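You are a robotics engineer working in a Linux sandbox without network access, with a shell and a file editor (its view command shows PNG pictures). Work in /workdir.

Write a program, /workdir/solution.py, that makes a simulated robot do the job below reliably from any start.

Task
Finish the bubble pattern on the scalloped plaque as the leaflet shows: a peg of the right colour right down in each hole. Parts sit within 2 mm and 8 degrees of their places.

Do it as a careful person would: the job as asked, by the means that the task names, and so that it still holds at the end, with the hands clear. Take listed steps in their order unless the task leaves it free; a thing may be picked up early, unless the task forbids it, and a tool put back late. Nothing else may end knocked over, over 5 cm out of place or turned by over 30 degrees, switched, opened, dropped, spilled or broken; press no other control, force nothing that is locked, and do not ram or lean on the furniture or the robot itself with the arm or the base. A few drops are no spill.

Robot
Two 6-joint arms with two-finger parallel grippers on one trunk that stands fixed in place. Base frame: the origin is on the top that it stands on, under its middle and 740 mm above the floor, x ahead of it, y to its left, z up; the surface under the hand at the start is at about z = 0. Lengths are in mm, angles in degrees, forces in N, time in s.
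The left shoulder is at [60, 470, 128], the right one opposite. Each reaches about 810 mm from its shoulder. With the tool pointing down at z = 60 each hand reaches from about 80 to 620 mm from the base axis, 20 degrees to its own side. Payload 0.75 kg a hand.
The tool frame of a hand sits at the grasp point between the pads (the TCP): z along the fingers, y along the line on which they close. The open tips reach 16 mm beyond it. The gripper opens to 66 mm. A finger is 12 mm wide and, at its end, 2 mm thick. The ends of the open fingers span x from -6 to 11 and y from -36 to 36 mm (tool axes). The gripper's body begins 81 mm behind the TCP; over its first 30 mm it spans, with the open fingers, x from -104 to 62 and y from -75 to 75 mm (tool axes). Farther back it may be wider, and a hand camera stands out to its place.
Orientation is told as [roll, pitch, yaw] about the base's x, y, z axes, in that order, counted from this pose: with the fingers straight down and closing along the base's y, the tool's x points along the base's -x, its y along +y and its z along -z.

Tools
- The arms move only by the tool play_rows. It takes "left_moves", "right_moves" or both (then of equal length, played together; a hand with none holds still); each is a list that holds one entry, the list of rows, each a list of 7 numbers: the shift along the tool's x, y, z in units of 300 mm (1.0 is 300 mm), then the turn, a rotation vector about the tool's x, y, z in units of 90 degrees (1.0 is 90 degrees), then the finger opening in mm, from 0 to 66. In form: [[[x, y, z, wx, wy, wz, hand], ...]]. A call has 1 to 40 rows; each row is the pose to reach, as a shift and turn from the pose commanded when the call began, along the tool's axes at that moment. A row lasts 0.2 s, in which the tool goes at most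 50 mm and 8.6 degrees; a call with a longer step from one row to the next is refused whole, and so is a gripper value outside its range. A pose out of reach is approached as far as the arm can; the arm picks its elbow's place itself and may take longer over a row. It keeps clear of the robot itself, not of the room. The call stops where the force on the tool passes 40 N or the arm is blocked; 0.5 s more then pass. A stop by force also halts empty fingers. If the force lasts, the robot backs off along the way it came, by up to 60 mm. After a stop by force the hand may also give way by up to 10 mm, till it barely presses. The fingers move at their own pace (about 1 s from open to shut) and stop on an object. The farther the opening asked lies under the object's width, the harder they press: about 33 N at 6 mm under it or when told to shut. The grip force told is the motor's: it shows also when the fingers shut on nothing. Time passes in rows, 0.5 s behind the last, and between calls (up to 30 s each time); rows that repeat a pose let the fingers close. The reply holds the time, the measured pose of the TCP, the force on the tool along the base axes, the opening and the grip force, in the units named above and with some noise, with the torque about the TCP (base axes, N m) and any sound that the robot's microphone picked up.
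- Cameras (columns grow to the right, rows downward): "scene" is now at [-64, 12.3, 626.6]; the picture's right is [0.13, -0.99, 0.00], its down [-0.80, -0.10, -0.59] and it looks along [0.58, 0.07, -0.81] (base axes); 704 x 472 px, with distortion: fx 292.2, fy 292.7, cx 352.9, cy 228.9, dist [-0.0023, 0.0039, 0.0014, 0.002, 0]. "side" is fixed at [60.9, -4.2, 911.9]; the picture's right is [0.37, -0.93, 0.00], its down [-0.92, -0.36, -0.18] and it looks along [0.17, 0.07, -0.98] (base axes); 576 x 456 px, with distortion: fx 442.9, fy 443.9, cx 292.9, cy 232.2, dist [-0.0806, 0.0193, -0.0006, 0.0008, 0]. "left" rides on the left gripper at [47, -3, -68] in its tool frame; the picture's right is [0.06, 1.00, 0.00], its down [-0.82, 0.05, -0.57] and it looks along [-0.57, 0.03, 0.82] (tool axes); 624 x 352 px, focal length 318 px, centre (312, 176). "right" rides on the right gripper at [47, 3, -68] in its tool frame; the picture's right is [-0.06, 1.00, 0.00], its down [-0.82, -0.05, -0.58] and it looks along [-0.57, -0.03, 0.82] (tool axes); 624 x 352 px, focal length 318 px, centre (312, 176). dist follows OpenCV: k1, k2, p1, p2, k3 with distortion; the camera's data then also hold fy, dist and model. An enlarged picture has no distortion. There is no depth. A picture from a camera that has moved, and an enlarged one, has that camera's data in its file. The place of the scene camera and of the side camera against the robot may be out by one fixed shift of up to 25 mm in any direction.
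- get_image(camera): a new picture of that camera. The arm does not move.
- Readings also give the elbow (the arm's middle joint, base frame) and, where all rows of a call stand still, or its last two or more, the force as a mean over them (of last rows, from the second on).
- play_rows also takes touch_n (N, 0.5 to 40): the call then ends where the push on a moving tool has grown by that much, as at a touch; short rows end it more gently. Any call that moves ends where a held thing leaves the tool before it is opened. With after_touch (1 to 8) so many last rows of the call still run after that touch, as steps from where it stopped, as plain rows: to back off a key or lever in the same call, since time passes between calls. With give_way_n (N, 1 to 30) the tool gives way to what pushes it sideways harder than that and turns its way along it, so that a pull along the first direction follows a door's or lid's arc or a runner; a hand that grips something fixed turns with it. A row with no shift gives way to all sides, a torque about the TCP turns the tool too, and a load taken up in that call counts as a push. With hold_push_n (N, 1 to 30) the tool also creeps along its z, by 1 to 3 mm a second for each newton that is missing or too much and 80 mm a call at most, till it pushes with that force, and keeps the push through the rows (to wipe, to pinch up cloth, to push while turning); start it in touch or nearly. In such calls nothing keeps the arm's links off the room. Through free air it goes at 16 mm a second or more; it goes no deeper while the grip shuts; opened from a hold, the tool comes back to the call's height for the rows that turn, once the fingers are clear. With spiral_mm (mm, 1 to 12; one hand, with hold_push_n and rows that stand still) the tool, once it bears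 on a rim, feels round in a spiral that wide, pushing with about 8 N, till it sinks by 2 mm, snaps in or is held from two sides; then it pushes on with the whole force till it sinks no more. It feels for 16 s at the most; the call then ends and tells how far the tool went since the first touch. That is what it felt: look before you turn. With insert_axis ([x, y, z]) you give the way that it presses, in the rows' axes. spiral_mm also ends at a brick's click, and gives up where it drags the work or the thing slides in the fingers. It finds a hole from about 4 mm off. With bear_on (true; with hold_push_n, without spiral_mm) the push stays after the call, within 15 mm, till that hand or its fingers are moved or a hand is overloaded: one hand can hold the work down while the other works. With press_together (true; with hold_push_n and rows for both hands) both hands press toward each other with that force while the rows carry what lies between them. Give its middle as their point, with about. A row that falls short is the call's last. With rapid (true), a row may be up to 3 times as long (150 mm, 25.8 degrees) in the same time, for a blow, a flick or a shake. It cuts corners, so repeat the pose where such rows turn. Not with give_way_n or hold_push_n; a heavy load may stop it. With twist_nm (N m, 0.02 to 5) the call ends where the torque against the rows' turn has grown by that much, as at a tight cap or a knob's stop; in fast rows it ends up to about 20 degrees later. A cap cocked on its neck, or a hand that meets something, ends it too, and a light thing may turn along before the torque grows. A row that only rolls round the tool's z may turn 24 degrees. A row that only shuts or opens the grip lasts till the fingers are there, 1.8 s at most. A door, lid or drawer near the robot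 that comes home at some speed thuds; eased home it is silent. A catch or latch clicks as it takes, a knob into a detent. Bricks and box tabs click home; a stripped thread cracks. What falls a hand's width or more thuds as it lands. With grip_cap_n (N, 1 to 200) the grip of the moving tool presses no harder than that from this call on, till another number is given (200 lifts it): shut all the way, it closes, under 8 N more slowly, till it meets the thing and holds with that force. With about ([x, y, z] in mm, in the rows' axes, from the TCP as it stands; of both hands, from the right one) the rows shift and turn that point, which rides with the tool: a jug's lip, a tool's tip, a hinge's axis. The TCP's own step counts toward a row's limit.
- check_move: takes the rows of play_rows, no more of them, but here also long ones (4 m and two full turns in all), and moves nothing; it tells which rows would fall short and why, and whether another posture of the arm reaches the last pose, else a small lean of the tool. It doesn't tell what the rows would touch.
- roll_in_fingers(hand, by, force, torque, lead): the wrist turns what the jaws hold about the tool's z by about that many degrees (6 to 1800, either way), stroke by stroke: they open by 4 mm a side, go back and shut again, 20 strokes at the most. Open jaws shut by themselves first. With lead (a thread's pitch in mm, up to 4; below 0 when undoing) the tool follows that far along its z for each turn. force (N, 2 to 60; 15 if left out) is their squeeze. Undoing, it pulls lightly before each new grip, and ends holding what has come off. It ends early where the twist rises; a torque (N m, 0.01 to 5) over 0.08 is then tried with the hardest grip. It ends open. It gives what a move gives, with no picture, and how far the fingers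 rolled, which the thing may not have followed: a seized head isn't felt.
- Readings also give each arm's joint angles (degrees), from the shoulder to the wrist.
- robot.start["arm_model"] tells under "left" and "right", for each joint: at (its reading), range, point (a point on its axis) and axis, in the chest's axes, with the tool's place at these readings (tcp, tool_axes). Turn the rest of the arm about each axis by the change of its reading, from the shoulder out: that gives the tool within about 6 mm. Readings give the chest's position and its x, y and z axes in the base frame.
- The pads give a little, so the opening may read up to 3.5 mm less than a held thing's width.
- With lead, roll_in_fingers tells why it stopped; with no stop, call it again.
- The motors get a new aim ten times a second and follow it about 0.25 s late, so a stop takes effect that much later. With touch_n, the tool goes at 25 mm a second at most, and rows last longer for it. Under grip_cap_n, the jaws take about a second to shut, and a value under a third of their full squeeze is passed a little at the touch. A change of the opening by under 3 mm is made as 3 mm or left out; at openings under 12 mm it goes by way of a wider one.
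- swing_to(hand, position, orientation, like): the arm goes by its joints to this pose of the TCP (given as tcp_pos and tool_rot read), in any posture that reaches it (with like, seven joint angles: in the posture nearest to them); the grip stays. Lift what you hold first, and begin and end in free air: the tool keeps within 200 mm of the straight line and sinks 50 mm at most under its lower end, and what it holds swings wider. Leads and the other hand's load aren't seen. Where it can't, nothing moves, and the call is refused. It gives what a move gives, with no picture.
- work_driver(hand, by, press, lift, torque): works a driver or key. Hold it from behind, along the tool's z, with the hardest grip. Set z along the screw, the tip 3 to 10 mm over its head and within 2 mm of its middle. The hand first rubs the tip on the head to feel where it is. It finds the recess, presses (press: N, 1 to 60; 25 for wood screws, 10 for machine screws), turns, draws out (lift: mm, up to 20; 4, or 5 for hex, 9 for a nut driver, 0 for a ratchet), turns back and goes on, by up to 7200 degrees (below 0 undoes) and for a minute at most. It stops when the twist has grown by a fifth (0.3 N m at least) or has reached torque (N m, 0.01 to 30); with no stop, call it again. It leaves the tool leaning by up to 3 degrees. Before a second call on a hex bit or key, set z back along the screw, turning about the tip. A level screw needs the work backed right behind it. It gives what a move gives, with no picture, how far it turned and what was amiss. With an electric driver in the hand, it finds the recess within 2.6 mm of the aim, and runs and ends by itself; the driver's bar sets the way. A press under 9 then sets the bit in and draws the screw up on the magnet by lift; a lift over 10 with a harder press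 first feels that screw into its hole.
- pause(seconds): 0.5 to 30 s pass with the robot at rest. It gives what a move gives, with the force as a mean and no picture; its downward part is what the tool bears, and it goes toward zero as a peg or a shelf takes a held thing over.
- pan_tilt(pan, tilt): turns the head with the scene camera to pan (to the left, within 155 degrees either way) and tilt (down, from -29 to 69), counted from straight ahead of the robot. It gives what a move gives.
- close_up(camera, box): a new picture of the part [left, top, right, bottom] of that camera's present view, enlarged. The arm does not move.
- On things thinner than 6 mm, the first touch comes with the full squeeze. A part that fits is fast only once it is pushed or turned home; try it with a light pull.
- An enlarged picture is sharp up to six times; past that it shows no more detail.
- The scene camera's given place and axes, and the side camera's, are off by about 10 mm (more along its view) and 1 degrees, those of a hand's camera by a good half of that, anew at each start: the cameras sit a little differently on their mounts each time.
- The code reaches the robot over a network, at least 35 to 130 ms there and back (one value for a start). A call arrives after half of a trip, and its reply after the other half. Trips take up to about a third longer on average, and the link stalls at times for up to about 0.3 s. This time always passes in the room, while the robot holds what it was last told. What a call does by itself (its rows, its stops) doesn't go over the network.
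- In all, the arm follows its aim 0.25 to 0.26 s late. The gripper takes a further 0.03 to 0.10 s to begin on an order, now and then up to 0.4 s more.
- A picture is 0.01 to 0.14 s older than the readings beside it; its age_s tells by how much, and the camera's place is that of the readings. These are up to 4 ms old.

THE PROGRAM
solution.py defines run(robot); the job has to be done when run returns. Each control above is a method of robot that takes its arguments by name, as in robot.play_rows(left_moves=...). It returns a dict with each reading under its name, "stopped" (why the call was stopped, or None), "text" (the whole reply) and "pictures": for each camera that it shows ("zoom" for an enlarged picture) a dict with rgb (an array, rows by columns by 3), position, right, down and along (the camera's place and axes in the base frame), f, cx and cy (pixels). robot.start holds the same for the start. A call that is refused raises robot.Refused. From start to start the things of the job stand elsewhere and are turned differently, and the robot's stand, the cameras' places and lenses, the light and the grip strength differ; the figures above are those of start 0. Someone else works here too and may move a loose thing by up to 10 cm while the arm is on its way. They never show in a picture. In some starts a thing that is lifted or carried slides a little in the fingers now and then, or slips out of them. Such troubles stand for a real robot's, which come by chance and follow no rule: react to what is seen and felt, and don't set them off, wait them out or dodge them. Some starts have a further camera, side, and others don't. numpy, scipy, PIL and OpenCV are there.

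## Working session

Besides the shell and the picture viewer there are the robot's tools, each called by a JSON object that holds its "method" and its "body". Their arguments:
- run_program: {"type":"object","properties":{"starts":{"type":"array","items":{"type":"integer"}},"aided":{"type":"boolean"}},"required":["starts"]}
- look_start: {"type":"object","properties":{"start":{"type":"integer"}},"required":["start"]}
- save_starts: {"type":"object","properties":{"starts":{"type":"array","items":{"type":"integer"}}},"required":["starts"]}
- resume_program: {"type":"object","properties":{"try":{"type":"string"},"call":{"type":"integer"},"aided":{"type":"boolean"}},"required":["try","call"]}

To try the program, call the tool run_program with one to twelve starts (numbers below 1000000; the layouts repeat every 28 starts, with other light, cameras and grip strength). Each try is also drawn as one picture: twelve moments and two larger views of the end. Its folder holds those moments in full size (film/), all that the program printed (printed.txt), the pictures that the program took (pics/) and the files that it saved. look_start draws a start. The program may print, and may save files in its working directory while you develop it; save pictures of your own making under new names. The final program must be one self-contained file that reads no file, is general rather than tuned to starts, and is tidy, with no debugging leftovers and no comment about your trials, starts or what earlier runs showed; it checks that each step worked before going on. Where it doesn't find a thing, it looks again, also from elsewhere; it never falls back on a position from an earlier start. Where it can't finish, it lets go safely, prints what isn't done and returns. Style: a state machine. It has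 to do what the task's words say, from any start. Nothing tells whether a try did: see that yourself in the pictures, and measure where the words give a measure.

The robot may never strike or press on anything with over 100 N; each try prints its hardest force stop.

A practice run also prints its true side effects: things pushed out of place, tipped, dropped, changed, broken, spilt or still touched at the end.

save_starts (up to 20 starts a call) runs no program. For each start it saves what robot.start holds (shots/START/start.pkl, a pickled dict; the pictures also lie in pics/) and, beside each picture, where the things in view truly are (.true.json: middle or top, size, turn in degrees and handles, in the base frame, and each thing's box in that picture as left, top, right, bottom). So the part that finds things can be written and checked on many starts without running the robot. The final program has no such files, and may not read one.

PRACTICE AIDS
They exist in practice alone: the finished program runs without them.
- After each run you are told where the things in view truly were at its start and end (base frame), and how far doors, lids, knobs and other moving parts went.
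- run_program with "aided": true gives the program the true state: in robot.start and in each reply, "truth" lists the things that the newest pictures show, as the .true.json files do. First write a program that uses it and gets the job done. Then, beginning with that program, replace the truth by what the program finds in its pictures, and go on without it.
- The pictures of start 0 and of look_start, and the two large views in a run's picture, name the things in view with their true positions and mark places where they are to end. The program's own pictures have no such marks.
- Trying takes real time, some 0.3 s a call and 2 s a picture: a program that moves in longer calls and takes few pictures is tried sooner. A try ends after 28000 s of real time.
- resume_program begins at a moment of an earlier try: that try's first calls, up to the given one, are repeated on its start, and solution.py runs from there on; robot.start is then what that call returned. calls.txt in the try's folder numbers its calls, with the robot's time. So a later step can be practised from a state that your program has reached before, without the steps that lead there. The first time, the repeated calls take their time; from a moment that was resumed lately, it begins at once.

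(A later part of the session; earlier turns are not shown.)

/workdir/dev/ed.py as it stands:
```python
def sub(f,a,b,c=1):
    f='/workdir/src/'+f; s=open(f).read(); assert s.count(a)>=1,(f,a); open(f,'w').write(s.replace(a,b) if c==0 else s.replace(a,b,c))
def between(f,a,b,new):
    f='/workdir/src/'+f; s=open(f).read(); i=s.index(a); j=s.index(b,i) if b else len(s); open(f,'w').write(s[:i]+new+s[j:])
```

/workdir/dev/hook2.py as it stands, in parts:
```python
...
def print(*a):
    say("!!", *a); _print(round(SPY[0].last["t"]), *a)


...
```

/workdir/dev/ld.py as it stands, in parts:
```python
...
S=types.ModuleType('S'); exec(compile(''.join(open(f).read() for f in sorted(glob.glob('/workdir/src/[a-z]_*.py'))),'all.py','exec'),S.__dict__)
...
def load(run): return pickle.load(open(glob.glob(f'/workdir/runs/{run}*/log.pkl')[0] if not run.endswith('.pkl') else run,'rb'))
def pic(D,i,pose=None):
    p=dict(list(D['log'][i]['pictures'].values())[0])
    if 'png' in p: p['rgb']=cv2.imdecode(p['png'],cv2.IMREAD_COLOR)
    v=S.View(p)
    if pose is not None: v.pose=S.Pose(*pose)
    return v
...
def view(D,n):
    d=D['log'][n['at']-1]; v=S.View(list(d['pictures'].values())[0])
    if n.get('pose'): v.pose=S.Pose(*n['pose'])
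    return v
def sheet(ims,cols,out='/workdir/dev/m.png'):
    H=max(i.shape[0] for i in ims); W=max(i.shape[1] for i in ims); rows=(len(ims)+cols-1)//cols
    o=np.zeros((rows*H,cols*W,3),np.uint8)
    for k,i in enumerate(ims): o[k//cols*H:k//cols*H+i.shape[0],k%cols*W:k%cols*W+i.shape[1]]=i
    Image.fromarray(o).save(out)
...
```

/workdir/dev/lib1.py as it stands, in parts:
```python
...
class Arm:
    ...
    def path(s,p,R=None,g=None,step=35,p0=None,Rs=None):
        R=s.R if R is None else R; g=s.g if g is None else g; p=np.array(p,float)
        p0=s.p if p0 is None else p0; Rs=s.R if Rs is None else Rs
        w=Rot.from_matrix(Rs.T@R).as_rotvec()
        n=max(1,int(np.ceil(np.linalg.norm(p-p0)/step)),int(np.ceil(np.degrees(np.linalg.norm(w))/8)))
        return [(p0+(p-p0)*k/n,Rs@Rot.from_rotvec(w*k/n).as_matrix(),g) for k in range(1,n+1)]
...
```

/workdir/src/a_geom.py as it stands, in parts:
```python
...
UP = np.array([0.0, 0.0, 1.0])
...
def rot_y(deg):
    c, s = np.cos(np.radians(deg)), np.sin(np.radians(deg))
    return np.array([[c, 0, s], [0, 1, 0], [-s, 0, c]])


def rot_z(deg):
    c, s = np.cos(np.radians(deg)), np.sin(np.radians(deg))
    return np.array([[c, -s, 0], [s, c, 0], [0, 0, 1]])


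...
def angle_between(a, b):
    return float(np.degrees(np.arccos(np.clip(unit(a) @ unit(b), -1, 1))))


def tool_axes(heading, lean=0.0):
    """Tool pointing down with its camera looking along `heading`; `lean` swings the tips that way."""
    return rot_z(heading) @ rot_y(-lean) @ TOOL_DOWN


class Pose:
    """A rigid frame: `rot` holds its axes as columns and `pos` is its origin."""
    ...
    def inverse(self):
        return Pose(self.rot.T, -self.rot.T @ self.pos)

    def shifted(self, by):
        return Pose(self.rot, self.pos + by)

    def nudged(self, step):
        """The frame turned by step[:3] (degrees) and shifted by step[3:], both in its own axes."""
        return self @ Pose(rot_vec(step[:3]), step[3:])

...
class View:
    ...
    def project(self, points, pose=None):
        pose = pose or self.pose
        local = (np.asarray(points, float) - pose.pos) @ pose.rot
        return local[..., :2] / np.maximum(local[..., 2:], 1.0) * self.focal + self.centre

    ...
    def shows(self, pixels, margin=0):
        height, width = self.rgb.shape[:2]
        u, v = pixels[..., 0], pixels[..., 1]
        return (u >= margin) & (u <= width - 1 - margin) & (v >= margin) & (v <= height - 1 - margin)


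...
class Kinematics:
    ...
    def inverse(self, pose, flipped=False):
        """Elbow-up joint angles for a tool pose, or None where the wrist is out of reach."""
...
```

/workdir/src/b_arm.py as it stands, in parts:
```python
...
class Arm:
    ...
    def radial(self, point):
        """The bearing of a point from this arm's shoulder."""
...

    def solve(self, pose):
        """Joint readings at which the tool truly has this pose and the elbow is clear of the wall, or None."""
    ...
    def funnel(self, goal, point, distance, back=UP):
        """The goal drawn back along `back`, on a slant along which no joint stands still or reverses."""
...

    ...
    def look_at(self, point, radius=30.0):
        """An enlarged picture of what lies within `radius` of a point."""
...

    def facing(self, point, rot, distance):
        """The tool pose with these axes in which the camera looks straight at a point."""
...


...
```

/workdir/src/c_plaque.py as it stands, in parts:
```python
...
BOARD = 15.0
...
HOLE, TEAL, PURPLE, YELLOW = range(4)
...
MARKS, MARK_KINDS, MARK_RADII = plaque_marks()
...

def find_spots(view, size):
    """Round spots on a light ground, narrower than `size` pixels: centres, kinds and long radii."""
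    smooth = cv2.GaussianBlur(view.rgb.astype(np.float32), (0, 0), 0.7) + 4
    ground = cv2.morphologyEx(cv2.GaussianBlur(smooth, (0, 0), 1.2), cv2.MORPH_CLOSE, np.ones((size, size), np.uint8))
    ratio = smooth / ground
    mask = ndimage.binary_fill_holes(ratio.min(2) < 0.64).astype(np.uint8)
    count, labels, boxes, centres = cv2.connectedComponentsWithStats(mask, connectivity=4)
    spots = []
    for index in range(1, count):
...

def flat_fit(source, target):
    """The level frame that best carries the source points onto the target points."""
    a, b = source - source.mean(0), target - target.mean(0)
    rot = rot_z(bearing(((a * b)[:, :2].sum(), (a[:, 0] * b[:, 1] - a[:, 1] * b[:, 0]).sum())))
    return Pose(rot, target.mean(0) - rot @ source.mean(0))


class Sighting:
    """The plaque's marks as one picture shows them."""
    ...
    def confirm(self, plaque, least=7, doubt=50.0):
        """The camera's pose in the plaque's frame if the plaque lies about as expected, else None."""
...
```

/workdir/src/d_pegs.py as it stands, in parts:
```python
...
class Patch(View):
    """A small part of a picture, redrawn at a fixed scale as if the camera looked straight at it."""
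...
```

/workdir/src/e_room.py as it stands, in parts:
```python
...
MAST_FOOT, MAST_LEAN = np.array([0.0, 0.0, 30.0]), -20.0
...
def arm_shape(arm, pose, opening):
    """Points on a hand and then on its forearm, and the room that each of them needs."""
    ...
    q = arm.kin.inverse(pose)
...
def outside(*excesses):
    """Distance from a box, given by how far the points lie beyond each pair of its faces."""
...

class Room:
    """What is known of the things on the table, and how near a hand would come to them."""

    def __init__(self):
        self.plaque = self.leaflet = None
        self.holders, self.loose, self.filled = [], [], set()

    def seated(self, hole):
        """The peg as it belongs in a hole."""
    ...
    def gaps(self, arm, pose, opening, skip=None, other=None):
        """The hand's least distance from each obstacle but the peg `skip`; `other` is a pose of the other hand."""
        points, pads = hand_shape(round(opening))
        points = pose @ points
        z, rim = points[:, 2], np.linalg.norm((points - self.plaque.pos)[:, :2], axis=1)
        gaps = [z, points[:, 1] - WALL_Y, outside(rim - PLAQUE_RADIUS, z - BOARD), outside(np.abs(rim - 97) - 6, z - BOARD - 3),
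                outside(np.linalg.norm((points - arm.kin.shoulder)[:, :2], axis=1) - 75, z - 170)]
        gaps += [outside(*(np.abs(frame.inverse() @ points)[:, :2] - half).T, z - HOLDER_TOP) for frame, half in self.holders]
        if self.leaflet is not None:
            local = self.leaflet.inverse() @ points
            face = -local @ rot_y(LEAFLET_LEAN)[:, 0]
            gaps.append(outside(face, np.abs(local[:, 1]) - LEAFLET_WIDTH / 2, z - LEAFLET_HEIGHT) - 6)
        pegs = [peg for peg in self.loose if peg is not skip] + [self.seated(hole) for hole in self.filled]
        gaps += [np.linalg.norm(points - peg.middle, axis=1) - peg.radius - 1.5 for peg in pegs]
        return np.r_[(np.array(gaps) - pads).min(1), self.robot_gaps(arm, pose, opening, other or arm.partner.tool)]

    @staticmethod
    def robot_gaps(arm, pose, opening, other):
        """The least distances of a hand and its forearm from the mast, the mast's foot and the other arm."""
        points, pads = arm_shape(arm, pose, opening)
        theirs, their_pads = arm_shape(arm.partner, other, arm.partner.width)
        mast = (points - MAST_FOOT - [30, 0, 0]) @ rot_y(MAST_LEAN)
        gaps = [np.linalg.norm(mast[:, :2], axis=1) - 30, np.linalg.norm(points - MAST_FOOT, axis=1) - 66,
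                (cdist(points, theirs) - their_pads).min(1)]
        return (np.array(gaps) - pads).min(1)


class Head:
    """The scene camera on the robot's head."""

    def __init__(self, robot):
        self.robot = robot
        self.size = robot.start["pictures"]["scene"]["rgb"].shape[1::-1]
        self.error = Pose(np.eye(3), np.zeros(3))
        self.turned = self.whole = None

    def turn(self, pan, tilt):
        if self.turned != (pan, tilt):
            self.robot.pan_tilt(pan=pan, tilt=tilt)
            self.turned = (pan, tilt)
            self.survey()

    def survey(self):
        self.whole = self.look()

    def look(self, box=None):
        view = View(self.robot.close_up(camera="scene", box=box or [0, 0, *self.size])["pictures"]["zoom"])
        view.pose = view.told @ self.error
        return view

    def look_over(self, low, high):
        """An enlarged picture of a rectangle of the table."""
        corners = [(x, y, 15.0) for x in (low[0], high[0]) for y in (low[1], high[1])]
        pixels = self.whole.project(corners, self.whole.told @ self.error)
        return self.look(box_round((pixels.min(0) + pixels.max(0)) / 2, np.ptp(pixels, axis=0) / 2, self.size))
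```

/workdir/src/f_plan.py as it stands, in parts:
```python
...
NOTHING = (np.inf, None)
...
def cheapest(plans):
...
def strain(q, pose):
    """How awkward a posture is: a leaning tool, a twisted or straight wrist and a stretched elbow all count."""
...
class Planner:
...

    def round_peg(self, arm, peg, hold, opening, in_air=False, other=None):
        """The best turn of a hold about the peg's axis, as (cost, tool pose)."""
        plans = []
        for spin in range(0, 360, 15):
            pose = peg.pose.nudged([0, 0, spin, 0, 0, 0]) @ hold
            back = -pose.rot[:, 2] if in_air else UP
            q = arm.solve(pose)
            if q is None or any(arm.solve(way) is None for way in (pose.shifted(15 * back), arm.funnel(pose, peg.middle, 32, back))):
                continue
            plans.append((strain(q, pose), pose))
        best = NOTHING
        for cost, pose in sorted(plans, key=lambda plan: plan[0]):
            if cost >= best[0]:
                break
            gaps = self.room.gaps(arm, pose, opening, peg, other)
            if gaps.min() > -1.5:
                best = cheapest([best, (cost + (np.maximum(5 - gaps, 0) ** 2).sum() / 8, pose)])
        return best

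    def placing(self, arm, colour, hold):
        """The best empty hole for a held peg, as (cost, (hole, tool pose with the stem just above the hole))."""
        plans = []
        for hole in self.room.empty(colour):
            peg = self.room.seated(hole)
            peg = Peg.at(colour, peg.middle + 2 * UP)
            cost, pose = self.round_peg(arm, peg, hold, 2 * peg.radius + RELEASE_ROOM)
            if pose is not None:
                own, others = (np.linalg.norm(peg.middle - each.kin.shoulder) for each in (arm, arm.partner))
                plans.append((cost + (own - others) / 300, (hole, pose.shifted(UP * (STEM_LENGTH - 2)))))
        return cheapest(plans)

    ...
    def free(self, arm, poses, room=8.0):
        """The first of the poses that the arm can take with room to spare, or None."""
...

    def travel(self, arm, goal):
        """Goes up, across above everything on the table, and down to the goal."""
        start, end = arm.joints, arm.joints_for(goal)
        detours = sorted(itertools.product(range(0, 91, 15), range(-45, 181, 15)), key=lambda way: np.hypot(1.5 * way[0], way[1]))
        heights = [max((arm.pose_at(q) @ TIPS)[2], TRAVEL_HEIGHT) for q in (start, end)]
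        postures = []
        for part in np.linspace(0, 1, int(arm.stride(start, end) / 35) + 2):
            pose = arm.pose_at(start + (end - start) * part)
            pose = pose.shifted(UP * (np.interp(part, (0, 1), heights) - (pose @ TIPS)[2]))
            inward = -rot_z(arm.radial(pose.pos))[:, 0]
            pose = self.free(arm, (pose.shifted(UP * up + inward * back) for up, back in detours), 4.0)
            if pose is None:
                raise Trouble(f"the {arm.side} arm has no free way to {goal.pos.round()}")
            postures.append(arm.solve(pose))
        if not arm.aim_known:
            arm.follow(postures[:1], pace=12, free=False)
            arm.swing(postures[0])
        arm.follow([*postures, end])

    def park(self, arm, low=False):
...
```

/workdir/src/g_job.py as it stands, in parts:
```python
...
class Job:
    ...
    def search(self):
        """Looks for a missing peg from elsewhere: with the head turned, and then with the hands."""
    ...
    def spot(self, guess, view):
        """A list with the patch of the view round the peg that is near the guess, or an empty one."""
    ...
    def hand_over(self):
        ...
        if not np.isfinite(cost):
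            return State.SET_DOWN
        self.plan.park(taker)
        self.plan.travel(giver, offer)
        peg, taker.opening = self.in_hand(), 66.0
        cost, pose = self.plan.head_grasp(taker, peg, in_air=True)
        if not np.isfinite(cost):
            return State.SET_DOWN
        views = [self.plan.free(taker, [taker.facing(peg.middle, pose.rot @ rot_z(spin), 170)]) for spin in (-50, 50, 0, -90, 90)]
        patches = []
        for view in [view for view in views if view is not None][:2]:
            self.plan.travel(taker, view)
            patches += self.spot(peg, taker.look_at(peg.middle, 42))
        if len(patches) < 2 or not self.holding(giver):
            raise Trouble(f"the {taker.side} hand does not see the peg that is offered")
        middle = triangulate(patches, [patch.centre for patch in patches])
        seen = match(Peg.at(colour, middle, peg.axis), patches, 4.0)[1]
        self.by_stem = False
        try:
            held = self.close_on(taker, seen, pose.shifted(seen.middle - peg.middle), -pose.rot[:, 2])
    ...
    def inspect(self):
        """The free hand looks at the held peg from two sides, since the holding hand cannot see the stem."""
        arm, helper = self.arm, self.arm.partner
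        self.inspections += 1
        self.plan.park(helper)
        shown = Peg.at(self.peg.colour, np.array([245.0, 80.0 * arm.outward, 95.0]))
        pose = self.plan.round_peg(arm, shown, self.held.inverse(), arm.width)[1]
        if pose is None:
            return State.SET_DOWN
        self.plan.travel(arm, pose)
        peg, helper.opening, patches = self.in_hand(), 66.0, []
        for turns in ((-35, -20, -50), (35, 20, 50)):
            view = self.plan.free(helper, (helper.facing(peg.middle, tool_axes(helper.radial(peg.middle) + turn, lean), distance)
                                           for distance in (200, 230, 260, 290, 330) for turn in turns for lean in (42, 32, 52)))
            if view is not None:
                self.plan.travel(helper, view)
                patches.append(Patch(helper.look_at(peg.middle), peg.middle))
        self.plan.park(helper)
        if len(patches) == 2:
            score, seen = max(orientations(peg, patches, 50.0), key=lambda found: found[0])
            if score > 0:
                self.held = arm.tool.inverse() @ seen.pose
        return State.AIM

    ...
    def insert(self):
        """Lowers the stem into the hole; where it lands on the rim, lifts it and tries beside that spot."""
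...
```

View /workdir/dev/m.png

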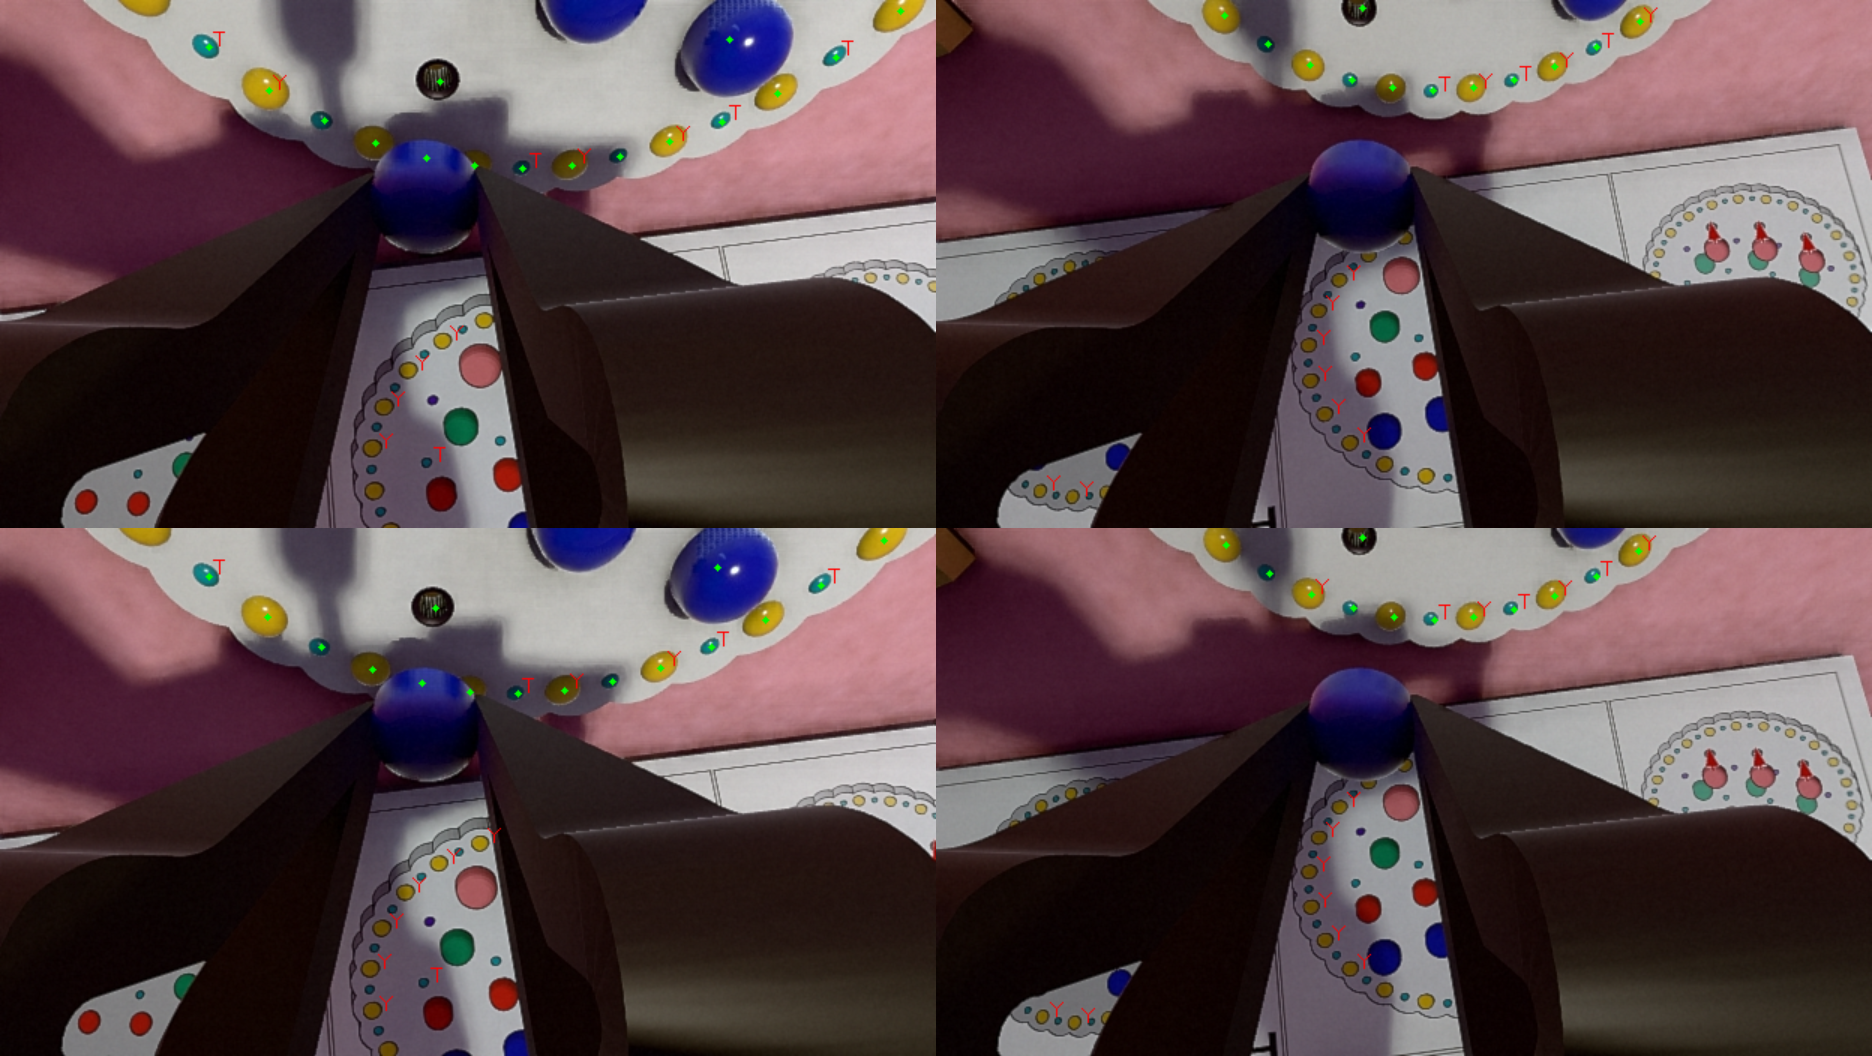

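```bash
cd /workdir; cat > dev/p5.py <<'E'
import sys; sys.path.insert(0,'/workdir/dev')
from ld import *
from scipy import ndimage
D=load(sys.argv[1]); ims=[]
for k in map(int,sys.argv[2:]):
    n=D['notes'][k]; view=pic(D,*n['view']); size=61
    smooth = cv2.GaussianBlur(view.rgb.astype(np.float32), (0, 0), 0.7) + 4
    ground = cv2.morphologyEx(cv2.GaussianBlur(smooth, (0, 0), 1.2), cv2.MORPH_CLOSE, np.ones((size, size), np.uint8))
    ratio = smooth / ground
    mask = ndimage.binary_fill_holes(ratio.min(2) < 0.64).astype(np.uint8)
    count, labels, boxes, centres = cv2.connectedComponentsWithStats(mask, connectivity=4)
    pl=S.Pose(*n['expected'])
    for p in view.project(pl@S.MARKS[:13]):
        if view.shows(p,2):
            i=labels[int(p[1]),int(p[0])]; r,c=np.nonzero(labels==i); sl=2*np.sqrt(np.linalg.eigvalsh(np.cov(c,r)))
            print(k,p,i,boxes[i],boxes[i][4]/np.pi/sl.prod(),np.median(ratio[r,c],0))
    ims+= [view.rgb,np.dstack([mask*255]*3)]
sheet(ims,2)
E
python3 dev/p5.py 024_start28 36 41
```

```text
36 [293.65  54.37] 9 [   29    39   595   313 46827] 0.39917087510308275 [0.62 0.51 0.53]
36 [486.29  26.58] 4 [ 450    0   82   74 4496] 0.9362306500912296 [0.21 0.21 0.7 ]
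41 [290.36  53.93] 9 [  103    39   521   313 40850] 0.43520456142268776 [0.59 0.5  0.5 ]
41 [478.12  26.54] 4 [ 443    0   80   73 4262] 0.9348427670854033 [0.21 0.21 0.7 ]
```

View /workdir/dev/m.png

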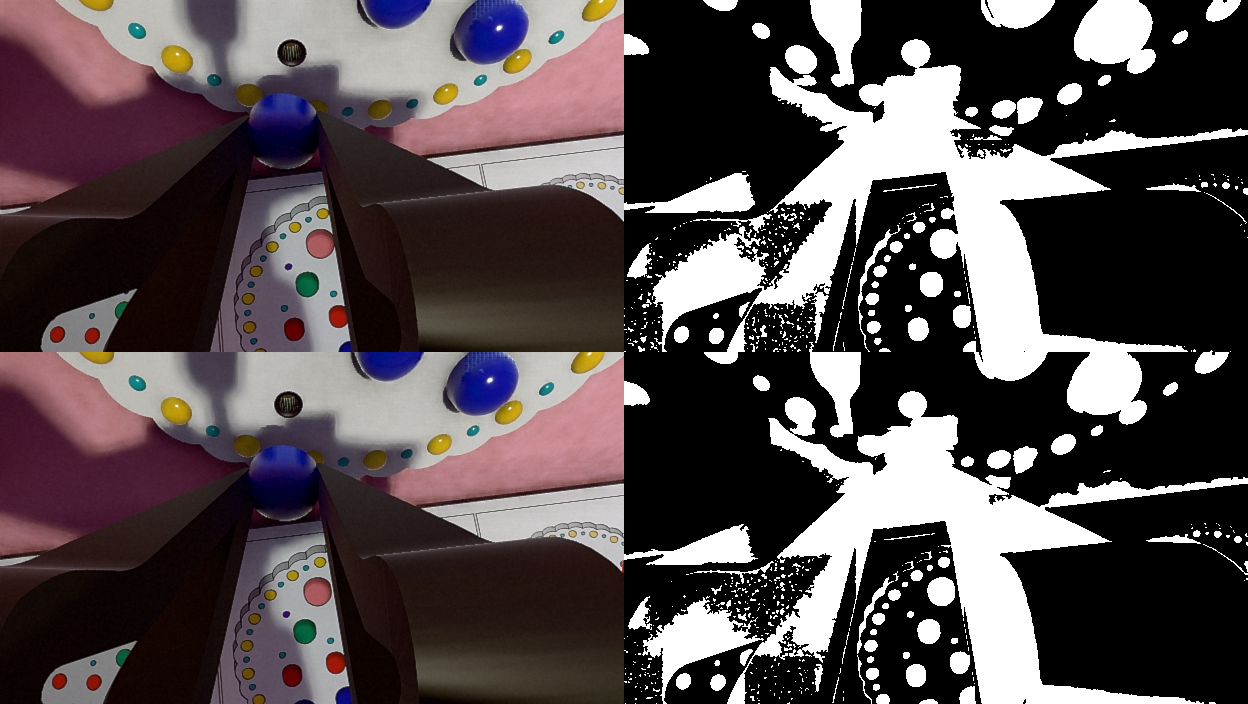

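```bash
cd /workdir; cat dev/p3.py; cp -r src /tmp/src_024; cat > /tmp/e.py <<'E'
import sys; sys.path.insert(0,'/workdir/dev')
from ed import *
between('c_plaque.py','def find_spots(','def flat_fit(','''def round_blobs(mask, size):
    """The round, whole blobs of a mask that are narrower than `size` pixels, as (rows, columns, long radius)."""
    count, labels, boxes, _ = cv2.connectedComponentsWithStats(ndimage.binary_fill_holes(mask).astype(np.uint8), connectivity=4)
    for index in range(1, count):
        x, y, width, height, area = boxes[index]
        border = min(x, y, mask.shape[1] - x - width, mask.shape[0] - y - height)
        if area >= 10 and max(width, height) <= 1.2 * size and border >= 2:
            rows, columns = np.nonzero(labels[y:y + height, x:x + width] == index)
            short, long = 2 * np.sqrt(np.linalg.eigvalsh(np.cov(columns, rows) + np.eye(2) / 12))
            if area >= 0.96 * np.pi * short * long and long <= 3 * short:
                yield y + rows, x + columns, long


def mark_kind(tint):
    """The kind of mark that has this colour in proportion to the ground round it, or None."""
    red, green, blue = tint
    if tint.max() < 0.45 and np.ptp(tint) < 0.17:
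        return HOLE
    if red > 0.38 and blue < 0.6 * red and green > 0.5 * red:
        return YELLOW
    if red < 0.7 * green:
        return TEAL
    return PURPLE if green < 0.8 * blue else None


def find_spots(view, size):
    """Round spots on a light ground: centres, kinds and long radii. The darker levels part spots from shadows."""
    smooth = cv2.GaussianBlur(view.rgb.astype(np.float32), (0, 0), 0.7) + 4
    ratio = smooth / cv2.morphologyEx(cv2.GaussianBlur(smooth, (0, 0), 1.2), cv2.MORPH_CLOSE, np.ones((size, size), np.uint8))
    spots = []
    for level in (0.64, 0.46, 0.33):
        for rows, columns, radius in round_blobs(ratio.min(2) < level, size):
            u, v, kind = columns.mean(), rows.mean(), mark_kind(np.median(ratio[rows, columns], 0))
            if kind is not None and all(np.hypot(u - spot[0], v - spot[1]) > spot[3] for spot in spots):
                spots.append((u, v, kind, radius))
    spots = np.array(spots).reshape(-1, 4)
    return spots[:, :2], spots[:, 2].astype(int), spots[:, 3]


''')
sub('e_room.py','''outside(np.abs(rim - 97) - 6, z - BOARD - 3),
                outside(np.linalg.norm((points - arm.kin.shoulder)[:, :2], axis=1) - 75, z - 170)]''','''outside(np.abs(rim - 97) - 6, z - BOARD - 3)]''')
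between('e_room.py','    @staticmethod\n    def robot_gaps','class Head:','''

''')
sub('e_room.py','self.robot_gaps(arm, pose, opening, other or arm.partner.tool)]\n\n','robot_gaps(arm, pose, opening, other)]\n')
sub('e_room.py','''class Room:''','''def robot_gaps(arm, pose, opening, other=None):
    """A hand's and forearm's least distances from the other arm and, counted at a third, from the robot's body."""
    points, pads = arm_shape(arm, pose, opening)
    theirs, their_pads = arm_shape(arm.partner, other or arm.partner.tool, arm.partner.width)
    mast = (points - MAST_FOOT - [30, 0, 0]) @ rot_y(MAST_LEAN)
    radius, z = np.linalg.norm((points - arm.kin.shoulder)[:, :2], axis=1), points[:, 2]
    body = np.min([np.linalg.norm(mast[:, :2], axis=1) - 18, np.linalg.norm(points - MAST_FOOT, axis=1) - 55,
                   outside(radius - 114, z - 90), outside(radius - 55, z - 170)], axis=0)
    return np.array([(cdist(points, theirs) - their_pads - pads[:, None]).min(), (body - pads).min() / 3])


class Room:''')
between('f_plan.py','    def round_peg(','    def placing(','''    def round_peg(self, arm, peg, hold, opening, in_air=False, other=None):
        """The best turn of a hold about the peg's axis, as (cost, tool pose)."""
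        plans = []
        for spin in range(0, 360, 15):
            pose = peg.pose.nudged([0, 0, spin, 0, 0, 0]) @ hold
            back = -pose.rot[:, 2] if in_air else UP
            q, before = arm.solve(pose), arm.funnel(pose, peg.middle, 32, back)
            if q is not None and arm.solve(before) is not None and arm.solve(pose.shifted(15 * back)) is not None:
                plans.append((strain(q, pose), pose, before))
        best = NOTHING
        for cost, pose, before in sorted(plans, key=lambda plan: plan[0]):
            if cost >= best[0]:
                break
            gaps = np.r_[self.room.gaps(arm, pose, opening, peg, other), robot_gaps(arm, before, opening, other)]
            if gaps.min() > -1.5:
                best = cheapest([best, (cost + (np.maximum(5 - gaps, 0) ** 2).sum() / 8, pose)])
        return best

''')
sub('f_plan.py','''    def travel(self, arm, goal):''','''    def two_views(self, arm, point, rots, distances):
        """Up to two free poses, with axes from `rots`, that look at a point from clearly different sides."""
        views, sight = [], arm.mount.rot[:, 2]
        for distance, rot in itertools.product(distances, rots):
            if len(views) < 2 and all(angle_between(rot @ sight, view.rot @ sight) > 30 for view in views):
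                views += filter(None, [self.free(arm, [arm.facing(point, rot, distance)])])
        return views

    def travel(self, arm, goal):''')
between('g_job.py','        views = [self.plan.free(taker,','            self.plan.travel(taker, view)','''        rots = [pose.rot @ rot_z(spin) @ rot_y(tilt) for tilt in (0, -20, 20) for spin in (-45, 45, 0, -90, 90)]
        patches = []
        for view in self.plan.two_views(taker, peg.middle, rots, (170, 200, 240)):
''')
between('g_job.py','        for turns in ((-35, -20, -50)','        self.plan.park(helper)\n        if len(patches)','''        rots = [tool_axes(helper.radial(peg.middle) + turn, lean) for turn in (-35, 35, -20, 20, -50, 50) for lean in (42, 32, 52)]
        for view in self.plan.two_views(helper, peg.middle, rots, (200, 230, 260, 290, 330)):
            self.plan.travel(helper, view)
            patches.append(Patch(helper.look_at(peg.middle), peg.middle))
''')
E
python3 /tmp/e.py; sed -n '/^def robot_gaps/,/^class Head/p' src/e_room.py | tail -25
cat > dev/p6.py <<'E'
import sys; sys.path.insert(0,'/workdir/dev')
from ld import *
import collections
# re-run every recorded plaque sighting; compare with what the run found
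for run in sys.argv[1:]:
    D=load(run); c=collections.Counter(); diffs=[]
    for k,n in enumerate(D['notes']):
        if n['tag']!='plaque': continue
        v=pic(D,*n['view']); hand=n['state'] in('aim','calibrate') and D['log'][n['view'][0]]['call']=='get_image'
        s=S.Sighting(v,61 if hand else 35)
        cam=s.search() if n['expected'] is None else s.confirm(S.Pose(*n['expected']),*((4,S.HAND_DOUBT) if hand else (20,)))
        c[n['state'],n['camera'] is not None,cam is not None]+=1
        if cam is not None and n['camera'] is not None and n['state']=='aim':
            near=S.MARKS[np.argmin(np.linalg.norm(v.project(S.MARKS[:13],cam)-[312,80],axis=1))]
            diffs.append(np.linalg.norm(cam.inverse()@near-S.Pose(*n['camera']).inverse()@near))
        if n['camera'] is not None and cam is None: print('   lost',k,n['state'])
    print(run,dict(c),np.round(np.percentile(diffs,[50,100]),2))
E
python3 dev/p6.py 024_start28 024_start14 024_start41 024_start6
```

```text
import sys; sys.path.insert(0,'/workdir/dev')
from ld import *
for run in sys.argv[1:]:
    D=load(run); out=[]
    for k,n in enumerate(D['notes']):
        if n['tag']=='plaque' and n['state']=='aim':
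            v=pic(D,*n['view']); s=S.Sighting(v); pl=S.Pose(*n['expected']); cam=s.confirm(pl,4,S.HAND_DOUBT)
            if cam is None: out.append(f'{k}:NONE'); continue
            # point under the fingers
            p=v.on_level(np.array([312.,80.]),15); loc=pl.inverse()@p
            a=v.pose@(cam.inverse()@loc)-p; b=None if n['camera'] is None else v.pose@(S.Pose(*n['camera']).inverse()@loc)-p
            r=np.linalg.norm(v.on_level(s.pixels,0,cam),axis=1)
            out.append(f"{k}:{len(s.marks)}/{(r<107).sum()} {a.round(1)} d{-1 if b is None else np.linalg.norm(a-b):.1f}")
    print(run,*out[:18],sep='\n  ')

    def behind_leaflet(self, points):
        """Whether the points on the table lie under the leaflet or are hidden by it."""
        if self.leaflet is None:
            return np.zeros(len(points), bool)
        x, y, _ = (self.leaflet.inverse() @ points).T
        return (x > -10) & (np.abs(y) < LEAFLET_WIDTH / 2 + 5 + 0.35 * x)

    def gaps(self, arm, pose, opening, skip=None, other=None):
        """The hand's least distance from each obstacle but the peg `skip`; `other` is a pose of the other hand."""
        points, pads = hand_shape(round(opening))
        points = pose @ points
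        z, rim = points[:, 2], np.linalg.norm((points - self.plaque.pos)[:, :2], axis=1)
        gaps = [z, points[:, 1] - WALL_Y, outside(rim - PLAQUE_RADIUS, z - BOARD), outside(np.abs(rim - 97) - 6, z - BOARD - 3)]
        gaps += [outside(*(np.abs(frame.inverse() @ points)[:, :2] - half).T, z - HOLDER_TOP) for frame, half in self.holders]
        if self.leaflet is not None:
            local = self.leaflet.inverse() @ points
            face = -local @ rot_y(LEAFLET_LEAN)[:, 0]
            gaps.append(outside(face, np.abs(local[:, 1]) - LEAFLET_WIDTH / 2, z - LEAFLET_HEIGHT) - 6)
        pegs = [peg for peg in self.loose if peg is not skip] + [self.seated(hole) for hole in self.filled]
        gaps += [np.linalg.norm(points - peg.middle, axis=1) - peg.radius - 1.5 for peg in pegs]
        return np.r_[(np.array(gaps) - pads).min(1), robot_gaps(arm, pose, opening, other)]


class Head:
024_start28 {('find_plaque', True, True): 1, ('calibrate', True, True): 17, ('survey', True, True): 13, ('aim', True, True): 10, ('aim', False, True): 3, ('aim', False, False): 2} [0.06 0.48]
024_start14 {('find_plaque', True, True): 2, ('calibrate', True, True): 34, ('calibrate', False, False): 1, ('survey', True, True): 7, ('aim', True, True): 13} [0.06 0.23]
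024_start41 {('find_plaque', True, True): 1, ('calibrate', True, True): 17, ('survey', True, True): 3, ('aim', True, True): 13} [0.08 0.33]
024_start6 {('find_plaque', True, True): 1, ('calibrate', True, True): 17, ('survey', True, True): 2, ('aim', True, True): 13} [0.1 0.4]
```

```bash
cd /workdir; grep -n -B42 -A3 "green peg was put down" runs/024_start14/trace.txt | cut -c1-200;  grep -n -B16 -A8 "not right down" runs/024_start41/trace.txt | cut -c1-200
```

```text
199-     move 336 z 16.1 miss [-0.  -0.   0.8] F [-1.1  9.4  4.2] w 14.2
200-   locate 92 shift [-0.3  0.8 -0.5] clear 0.76 [true [211.0, -74.0, 16.0] tilt 0]
201-RELEASE call 338 t 598 left held [ 3.1  0.8 12.3] [  0.3  -0.1 -57.3] hole 5
202-   locate 93 shift [-0.1  0.8  0. ] clear 0.71 [true [211.0, -74.0, 16.0] tilt 0]
203-CHOOSE call 341 t 602 left
204-MEASURE call 341 t 602 left green [267.8  53.2  13. ]
205-   orient 94 38:tilt 155@-105 z12 38:tilt 20@-148 z14 37:tilt 177@-146 z12
206-   identify 95 2 False [264.3  53.7  15.2] tilt 0@-1 [true [258.0, 53.0, 12.0] tilt 0]
207-   orient 96 49:tilt 22@83 z14 48:tilt 17@-66 z14 41:tilt 177@-163 z13
208-   identify 97 3 True [264.2  54.2  14.2] tilt 22@83 [true [258.0, 53.0, 12.0] tilt 0]
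209-   grasp head lean 0 [ 59.  20. 106.  20.  39.   5.]
210-PICK call 347 t 619 left
211-   locate 98 shift [ 0.6  0.3 -0. ] clear 0.66 
212-     move 349 z 24.2 miss [ 1.5 -1.   2. ] F [-3.6  8.3  0.1] w 30.7
213-     move 350 z 12.0 miss [0.6 0.5 0.6] F [-3.7  7.4  0.6] w 30.7
214-     move 352 z 25.6 miss [ 0.7 -0.8 -1. ] F [ 0.1  1.4 -4.9] w 18.5
215-AIM call 353 t 632 left held [ 3.9  0.  13.5] [  0.1  -0.3 -57.3] hole 5
216-   plaque 99 confirm 14 spots (14, 5, array([202.4, -92.9,  15. ]), 0.1)
217-   locate 100 shift [ 0.2 -0.2  0.2] clear 0.61 [true [192.0, -37.0, 49.0] tilt 20]
218-INSERT call 356 t 636 left held [ 3.6  0.1 13.3] [  0.1  -0.3 -57.3] hole 9
219-     move 356 z 36.3 miss [-0.8  0.6  0.4] F [-2.1  9.8  0.8] w 18.5
220-     move 357 z 29.7 miss [-0.   1.6 -0.6] F [-1.9 13.  -1.2] w 18.5
221-     move 358 z 24.2 miss [-0.1  2.1  2.2] F [-0.5  6.3  4.3] w 18.5
222-     move 359 z 21.8 miss [ 0.1 -0.1  4.7] F [0.  0.4 8.7] w 18.5
223-     move 360 z 36.2 miss [0.3 0.8 0.2] F [ 1.3  1.5 -5.3] w 18.5
224-     move 361 z 36.3 miss [ 0.1  0.6 -0.1] F [  2.4 -15.7  -2.1] w 18.5
225-     move 362 z 29.7 miss [ 0.1  0.9 -1.1] F [-2.7 13.6 -1.2] w 18.5
226-     move 363 z 24.2 miss [-0.4  1.3  2.6] F [-0.5  4.9  4.6] w 18.5
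227-     move 364 z 36.2 miss [ 0.4 -0.5  0.2] F [ 0.  -0.7 -4.4] w 18.5
228-     move 365 z 36.4 miss [-0.7  0.7  0.2] F [  3.9 -16.6  -1.6] w 18.5
229-     move 366 z 29.8 miss [0.7 1.9 0.3] F [-3.  14.6 -1. ] w 18.5
230-     move 367 z 24.2 miss [0.1 0.5 2.1] F [0.7 0.1 4.5] w 18.5
231-     move 368 z 21.8 miss [ 0.5 -0.2  4.5] F [ 1.8 -4.1 10. ] w 18.5
232-     move 369 z 36.2 miss [-0.2 -0.6 -0.7] F [ 1.6  0.  -5. ] w 18.5
233-     move 370 z 36.3 miss [ 0.6 -0.4  0.7] F [  4.  -14.5  -0.9] w 18.5
234-     move 371 z 29.7 miss [ 0.4  0.6 -0.2] F [-3.3 13.7 -1. ] w 18.5
235-     move 372 z 24.2 miss [-0.9  0.   2.4] F [-1.  10.2  4.7] w 18.5
236-     move 373 z 36.2 miss [ 0.4 -0.8  1.2] F [ 0.5  0.2 -4.6] w 18.5
237-INSPECT call 374 t 659 left held [ 3.6  0.1 13.3] [  0.1  -0.3 -57.3] hole 9
238-   orient 101 34:tilt 23@-123 z97 23:tilt 52@22 z97 16:tilt 38@132 z96
239-AIM call 380 t 685 left held [ 1.1  1.7 11.4] [-10.2 -20.2 -52.6] hole 9
240-SET_DOWN call 380 t 685 left held [ 1.1  1.7 11.4] [-10.2 -20.2 -52.6] hole 9
241:!! SET_DOWN: the green peg was put down
242-RECOVER call 383 t 695 left
243-SURVEY call 385 t 698 left
244-   plaque 102 confirm 56 spots (56, 17, array([202.6, -93. ,  14.9]), 0.0)
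105-     move 147 z 25.1 miss [ 1.3 -0.3  1.3] F [-4.1 -8.  -0.4] w 28.0
106-     move 148 z 13.0 miss [0.5 0.5 1.6] F [-4.  -7.4  0.9] w 28.0
107-     move 150 z 27.5 miss [ 0.   0.3 -0.1] F [-0.3 -0.8 -5.8] w 14.6
108-AIM call 151 t 291 right held [ 3.8  0.  15.1] [-12.2   0.2 -56. ] hole 3
109-   plaque 47 confirm 12 spots (8, 5, array([361.1,  72. ,  16.9]), 0.4)
110-   locate 48 shift [-0.3  0.3  0.1] clear 0.77 [true [379.0, 49.0, 48.0] tilt 6]
111-INSERT call 154 t 295 right held [ 3.7  0.4 15. ] [-12.2   0.2 -56. ] hole 4
112-     move 154 z 40.7 miss [-0.8 -0.   0.8] F [ -9.4 -15.4  -1.3] w 14.6
113-     move 155 z 34.1 miss [ 0.3  0.8 -0.5] F [ -9.1 -16.1  -1. ] w 14.6
114-     move 156 z 28.6 miss [-0.9  0.6 -1.2] F [ -7.4 -13.    0.6] w 14.6
115-     move 157 z 26.1 miss [ 0.5  0.1 -2.6] F [5.4 5.7 2.6] w 14.6
116-     move 158 z 23.0 miss [ 0.   0.1 -1.3] F [5.  5.  3.5] w 14.6
117-     move 159 z 21.2 miss [-0.1 -0.1 -0.1] F [ 1.5 -0.9  2.5] w 14.6
118-   locate 49 shift [-1.  -1.3 -1.3] clear 0.62 [true [378.0, 53.0, 19.0] tilt 2]
119-RELEASE call 161 t 303 right held [ 4.8 -0.1 14.1] [-12.2   0.3 -56. ] hole 4
120-   locate 50 shift [-1.3 -2.2  0. ] clear 0.67 [true [378.0, 53.0, 16.0] tilt 0]
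121:!! RELEASE: the red peg is not right down in its hole
122-RECOVER call 164 t 307 right
123-SURVEY call 166 t 310 right
124-   plaque 51 confirm 59 spots (59, 18, array([360.9,  71.3,  15. ]), 0.0)
125-   filled [0, 1, 2, 3, 4] loose [('gr', 183, -127, 23), ('ye', 205, 285, 23), ('ye', 270, -171, 23), ('gr', 316, -126, 23), ('pi', 227, -127, 23), ('re', 255, 324, 23), ('pi', 299, 319, 23), ('re'
126-CHOOSE call 175 t 318 right
127-MEASURE call 175 t 318 left red [254.8 323.7  23. ]
128-   identify 57 2 True [257.2 325.1  22.3] tilt 0@-160 [true [259.0, 325.0, 19.0] tilt 0]
129-   grasp head lean 0 [ 35.  -7. 138.   2.  49.  -4.]
```

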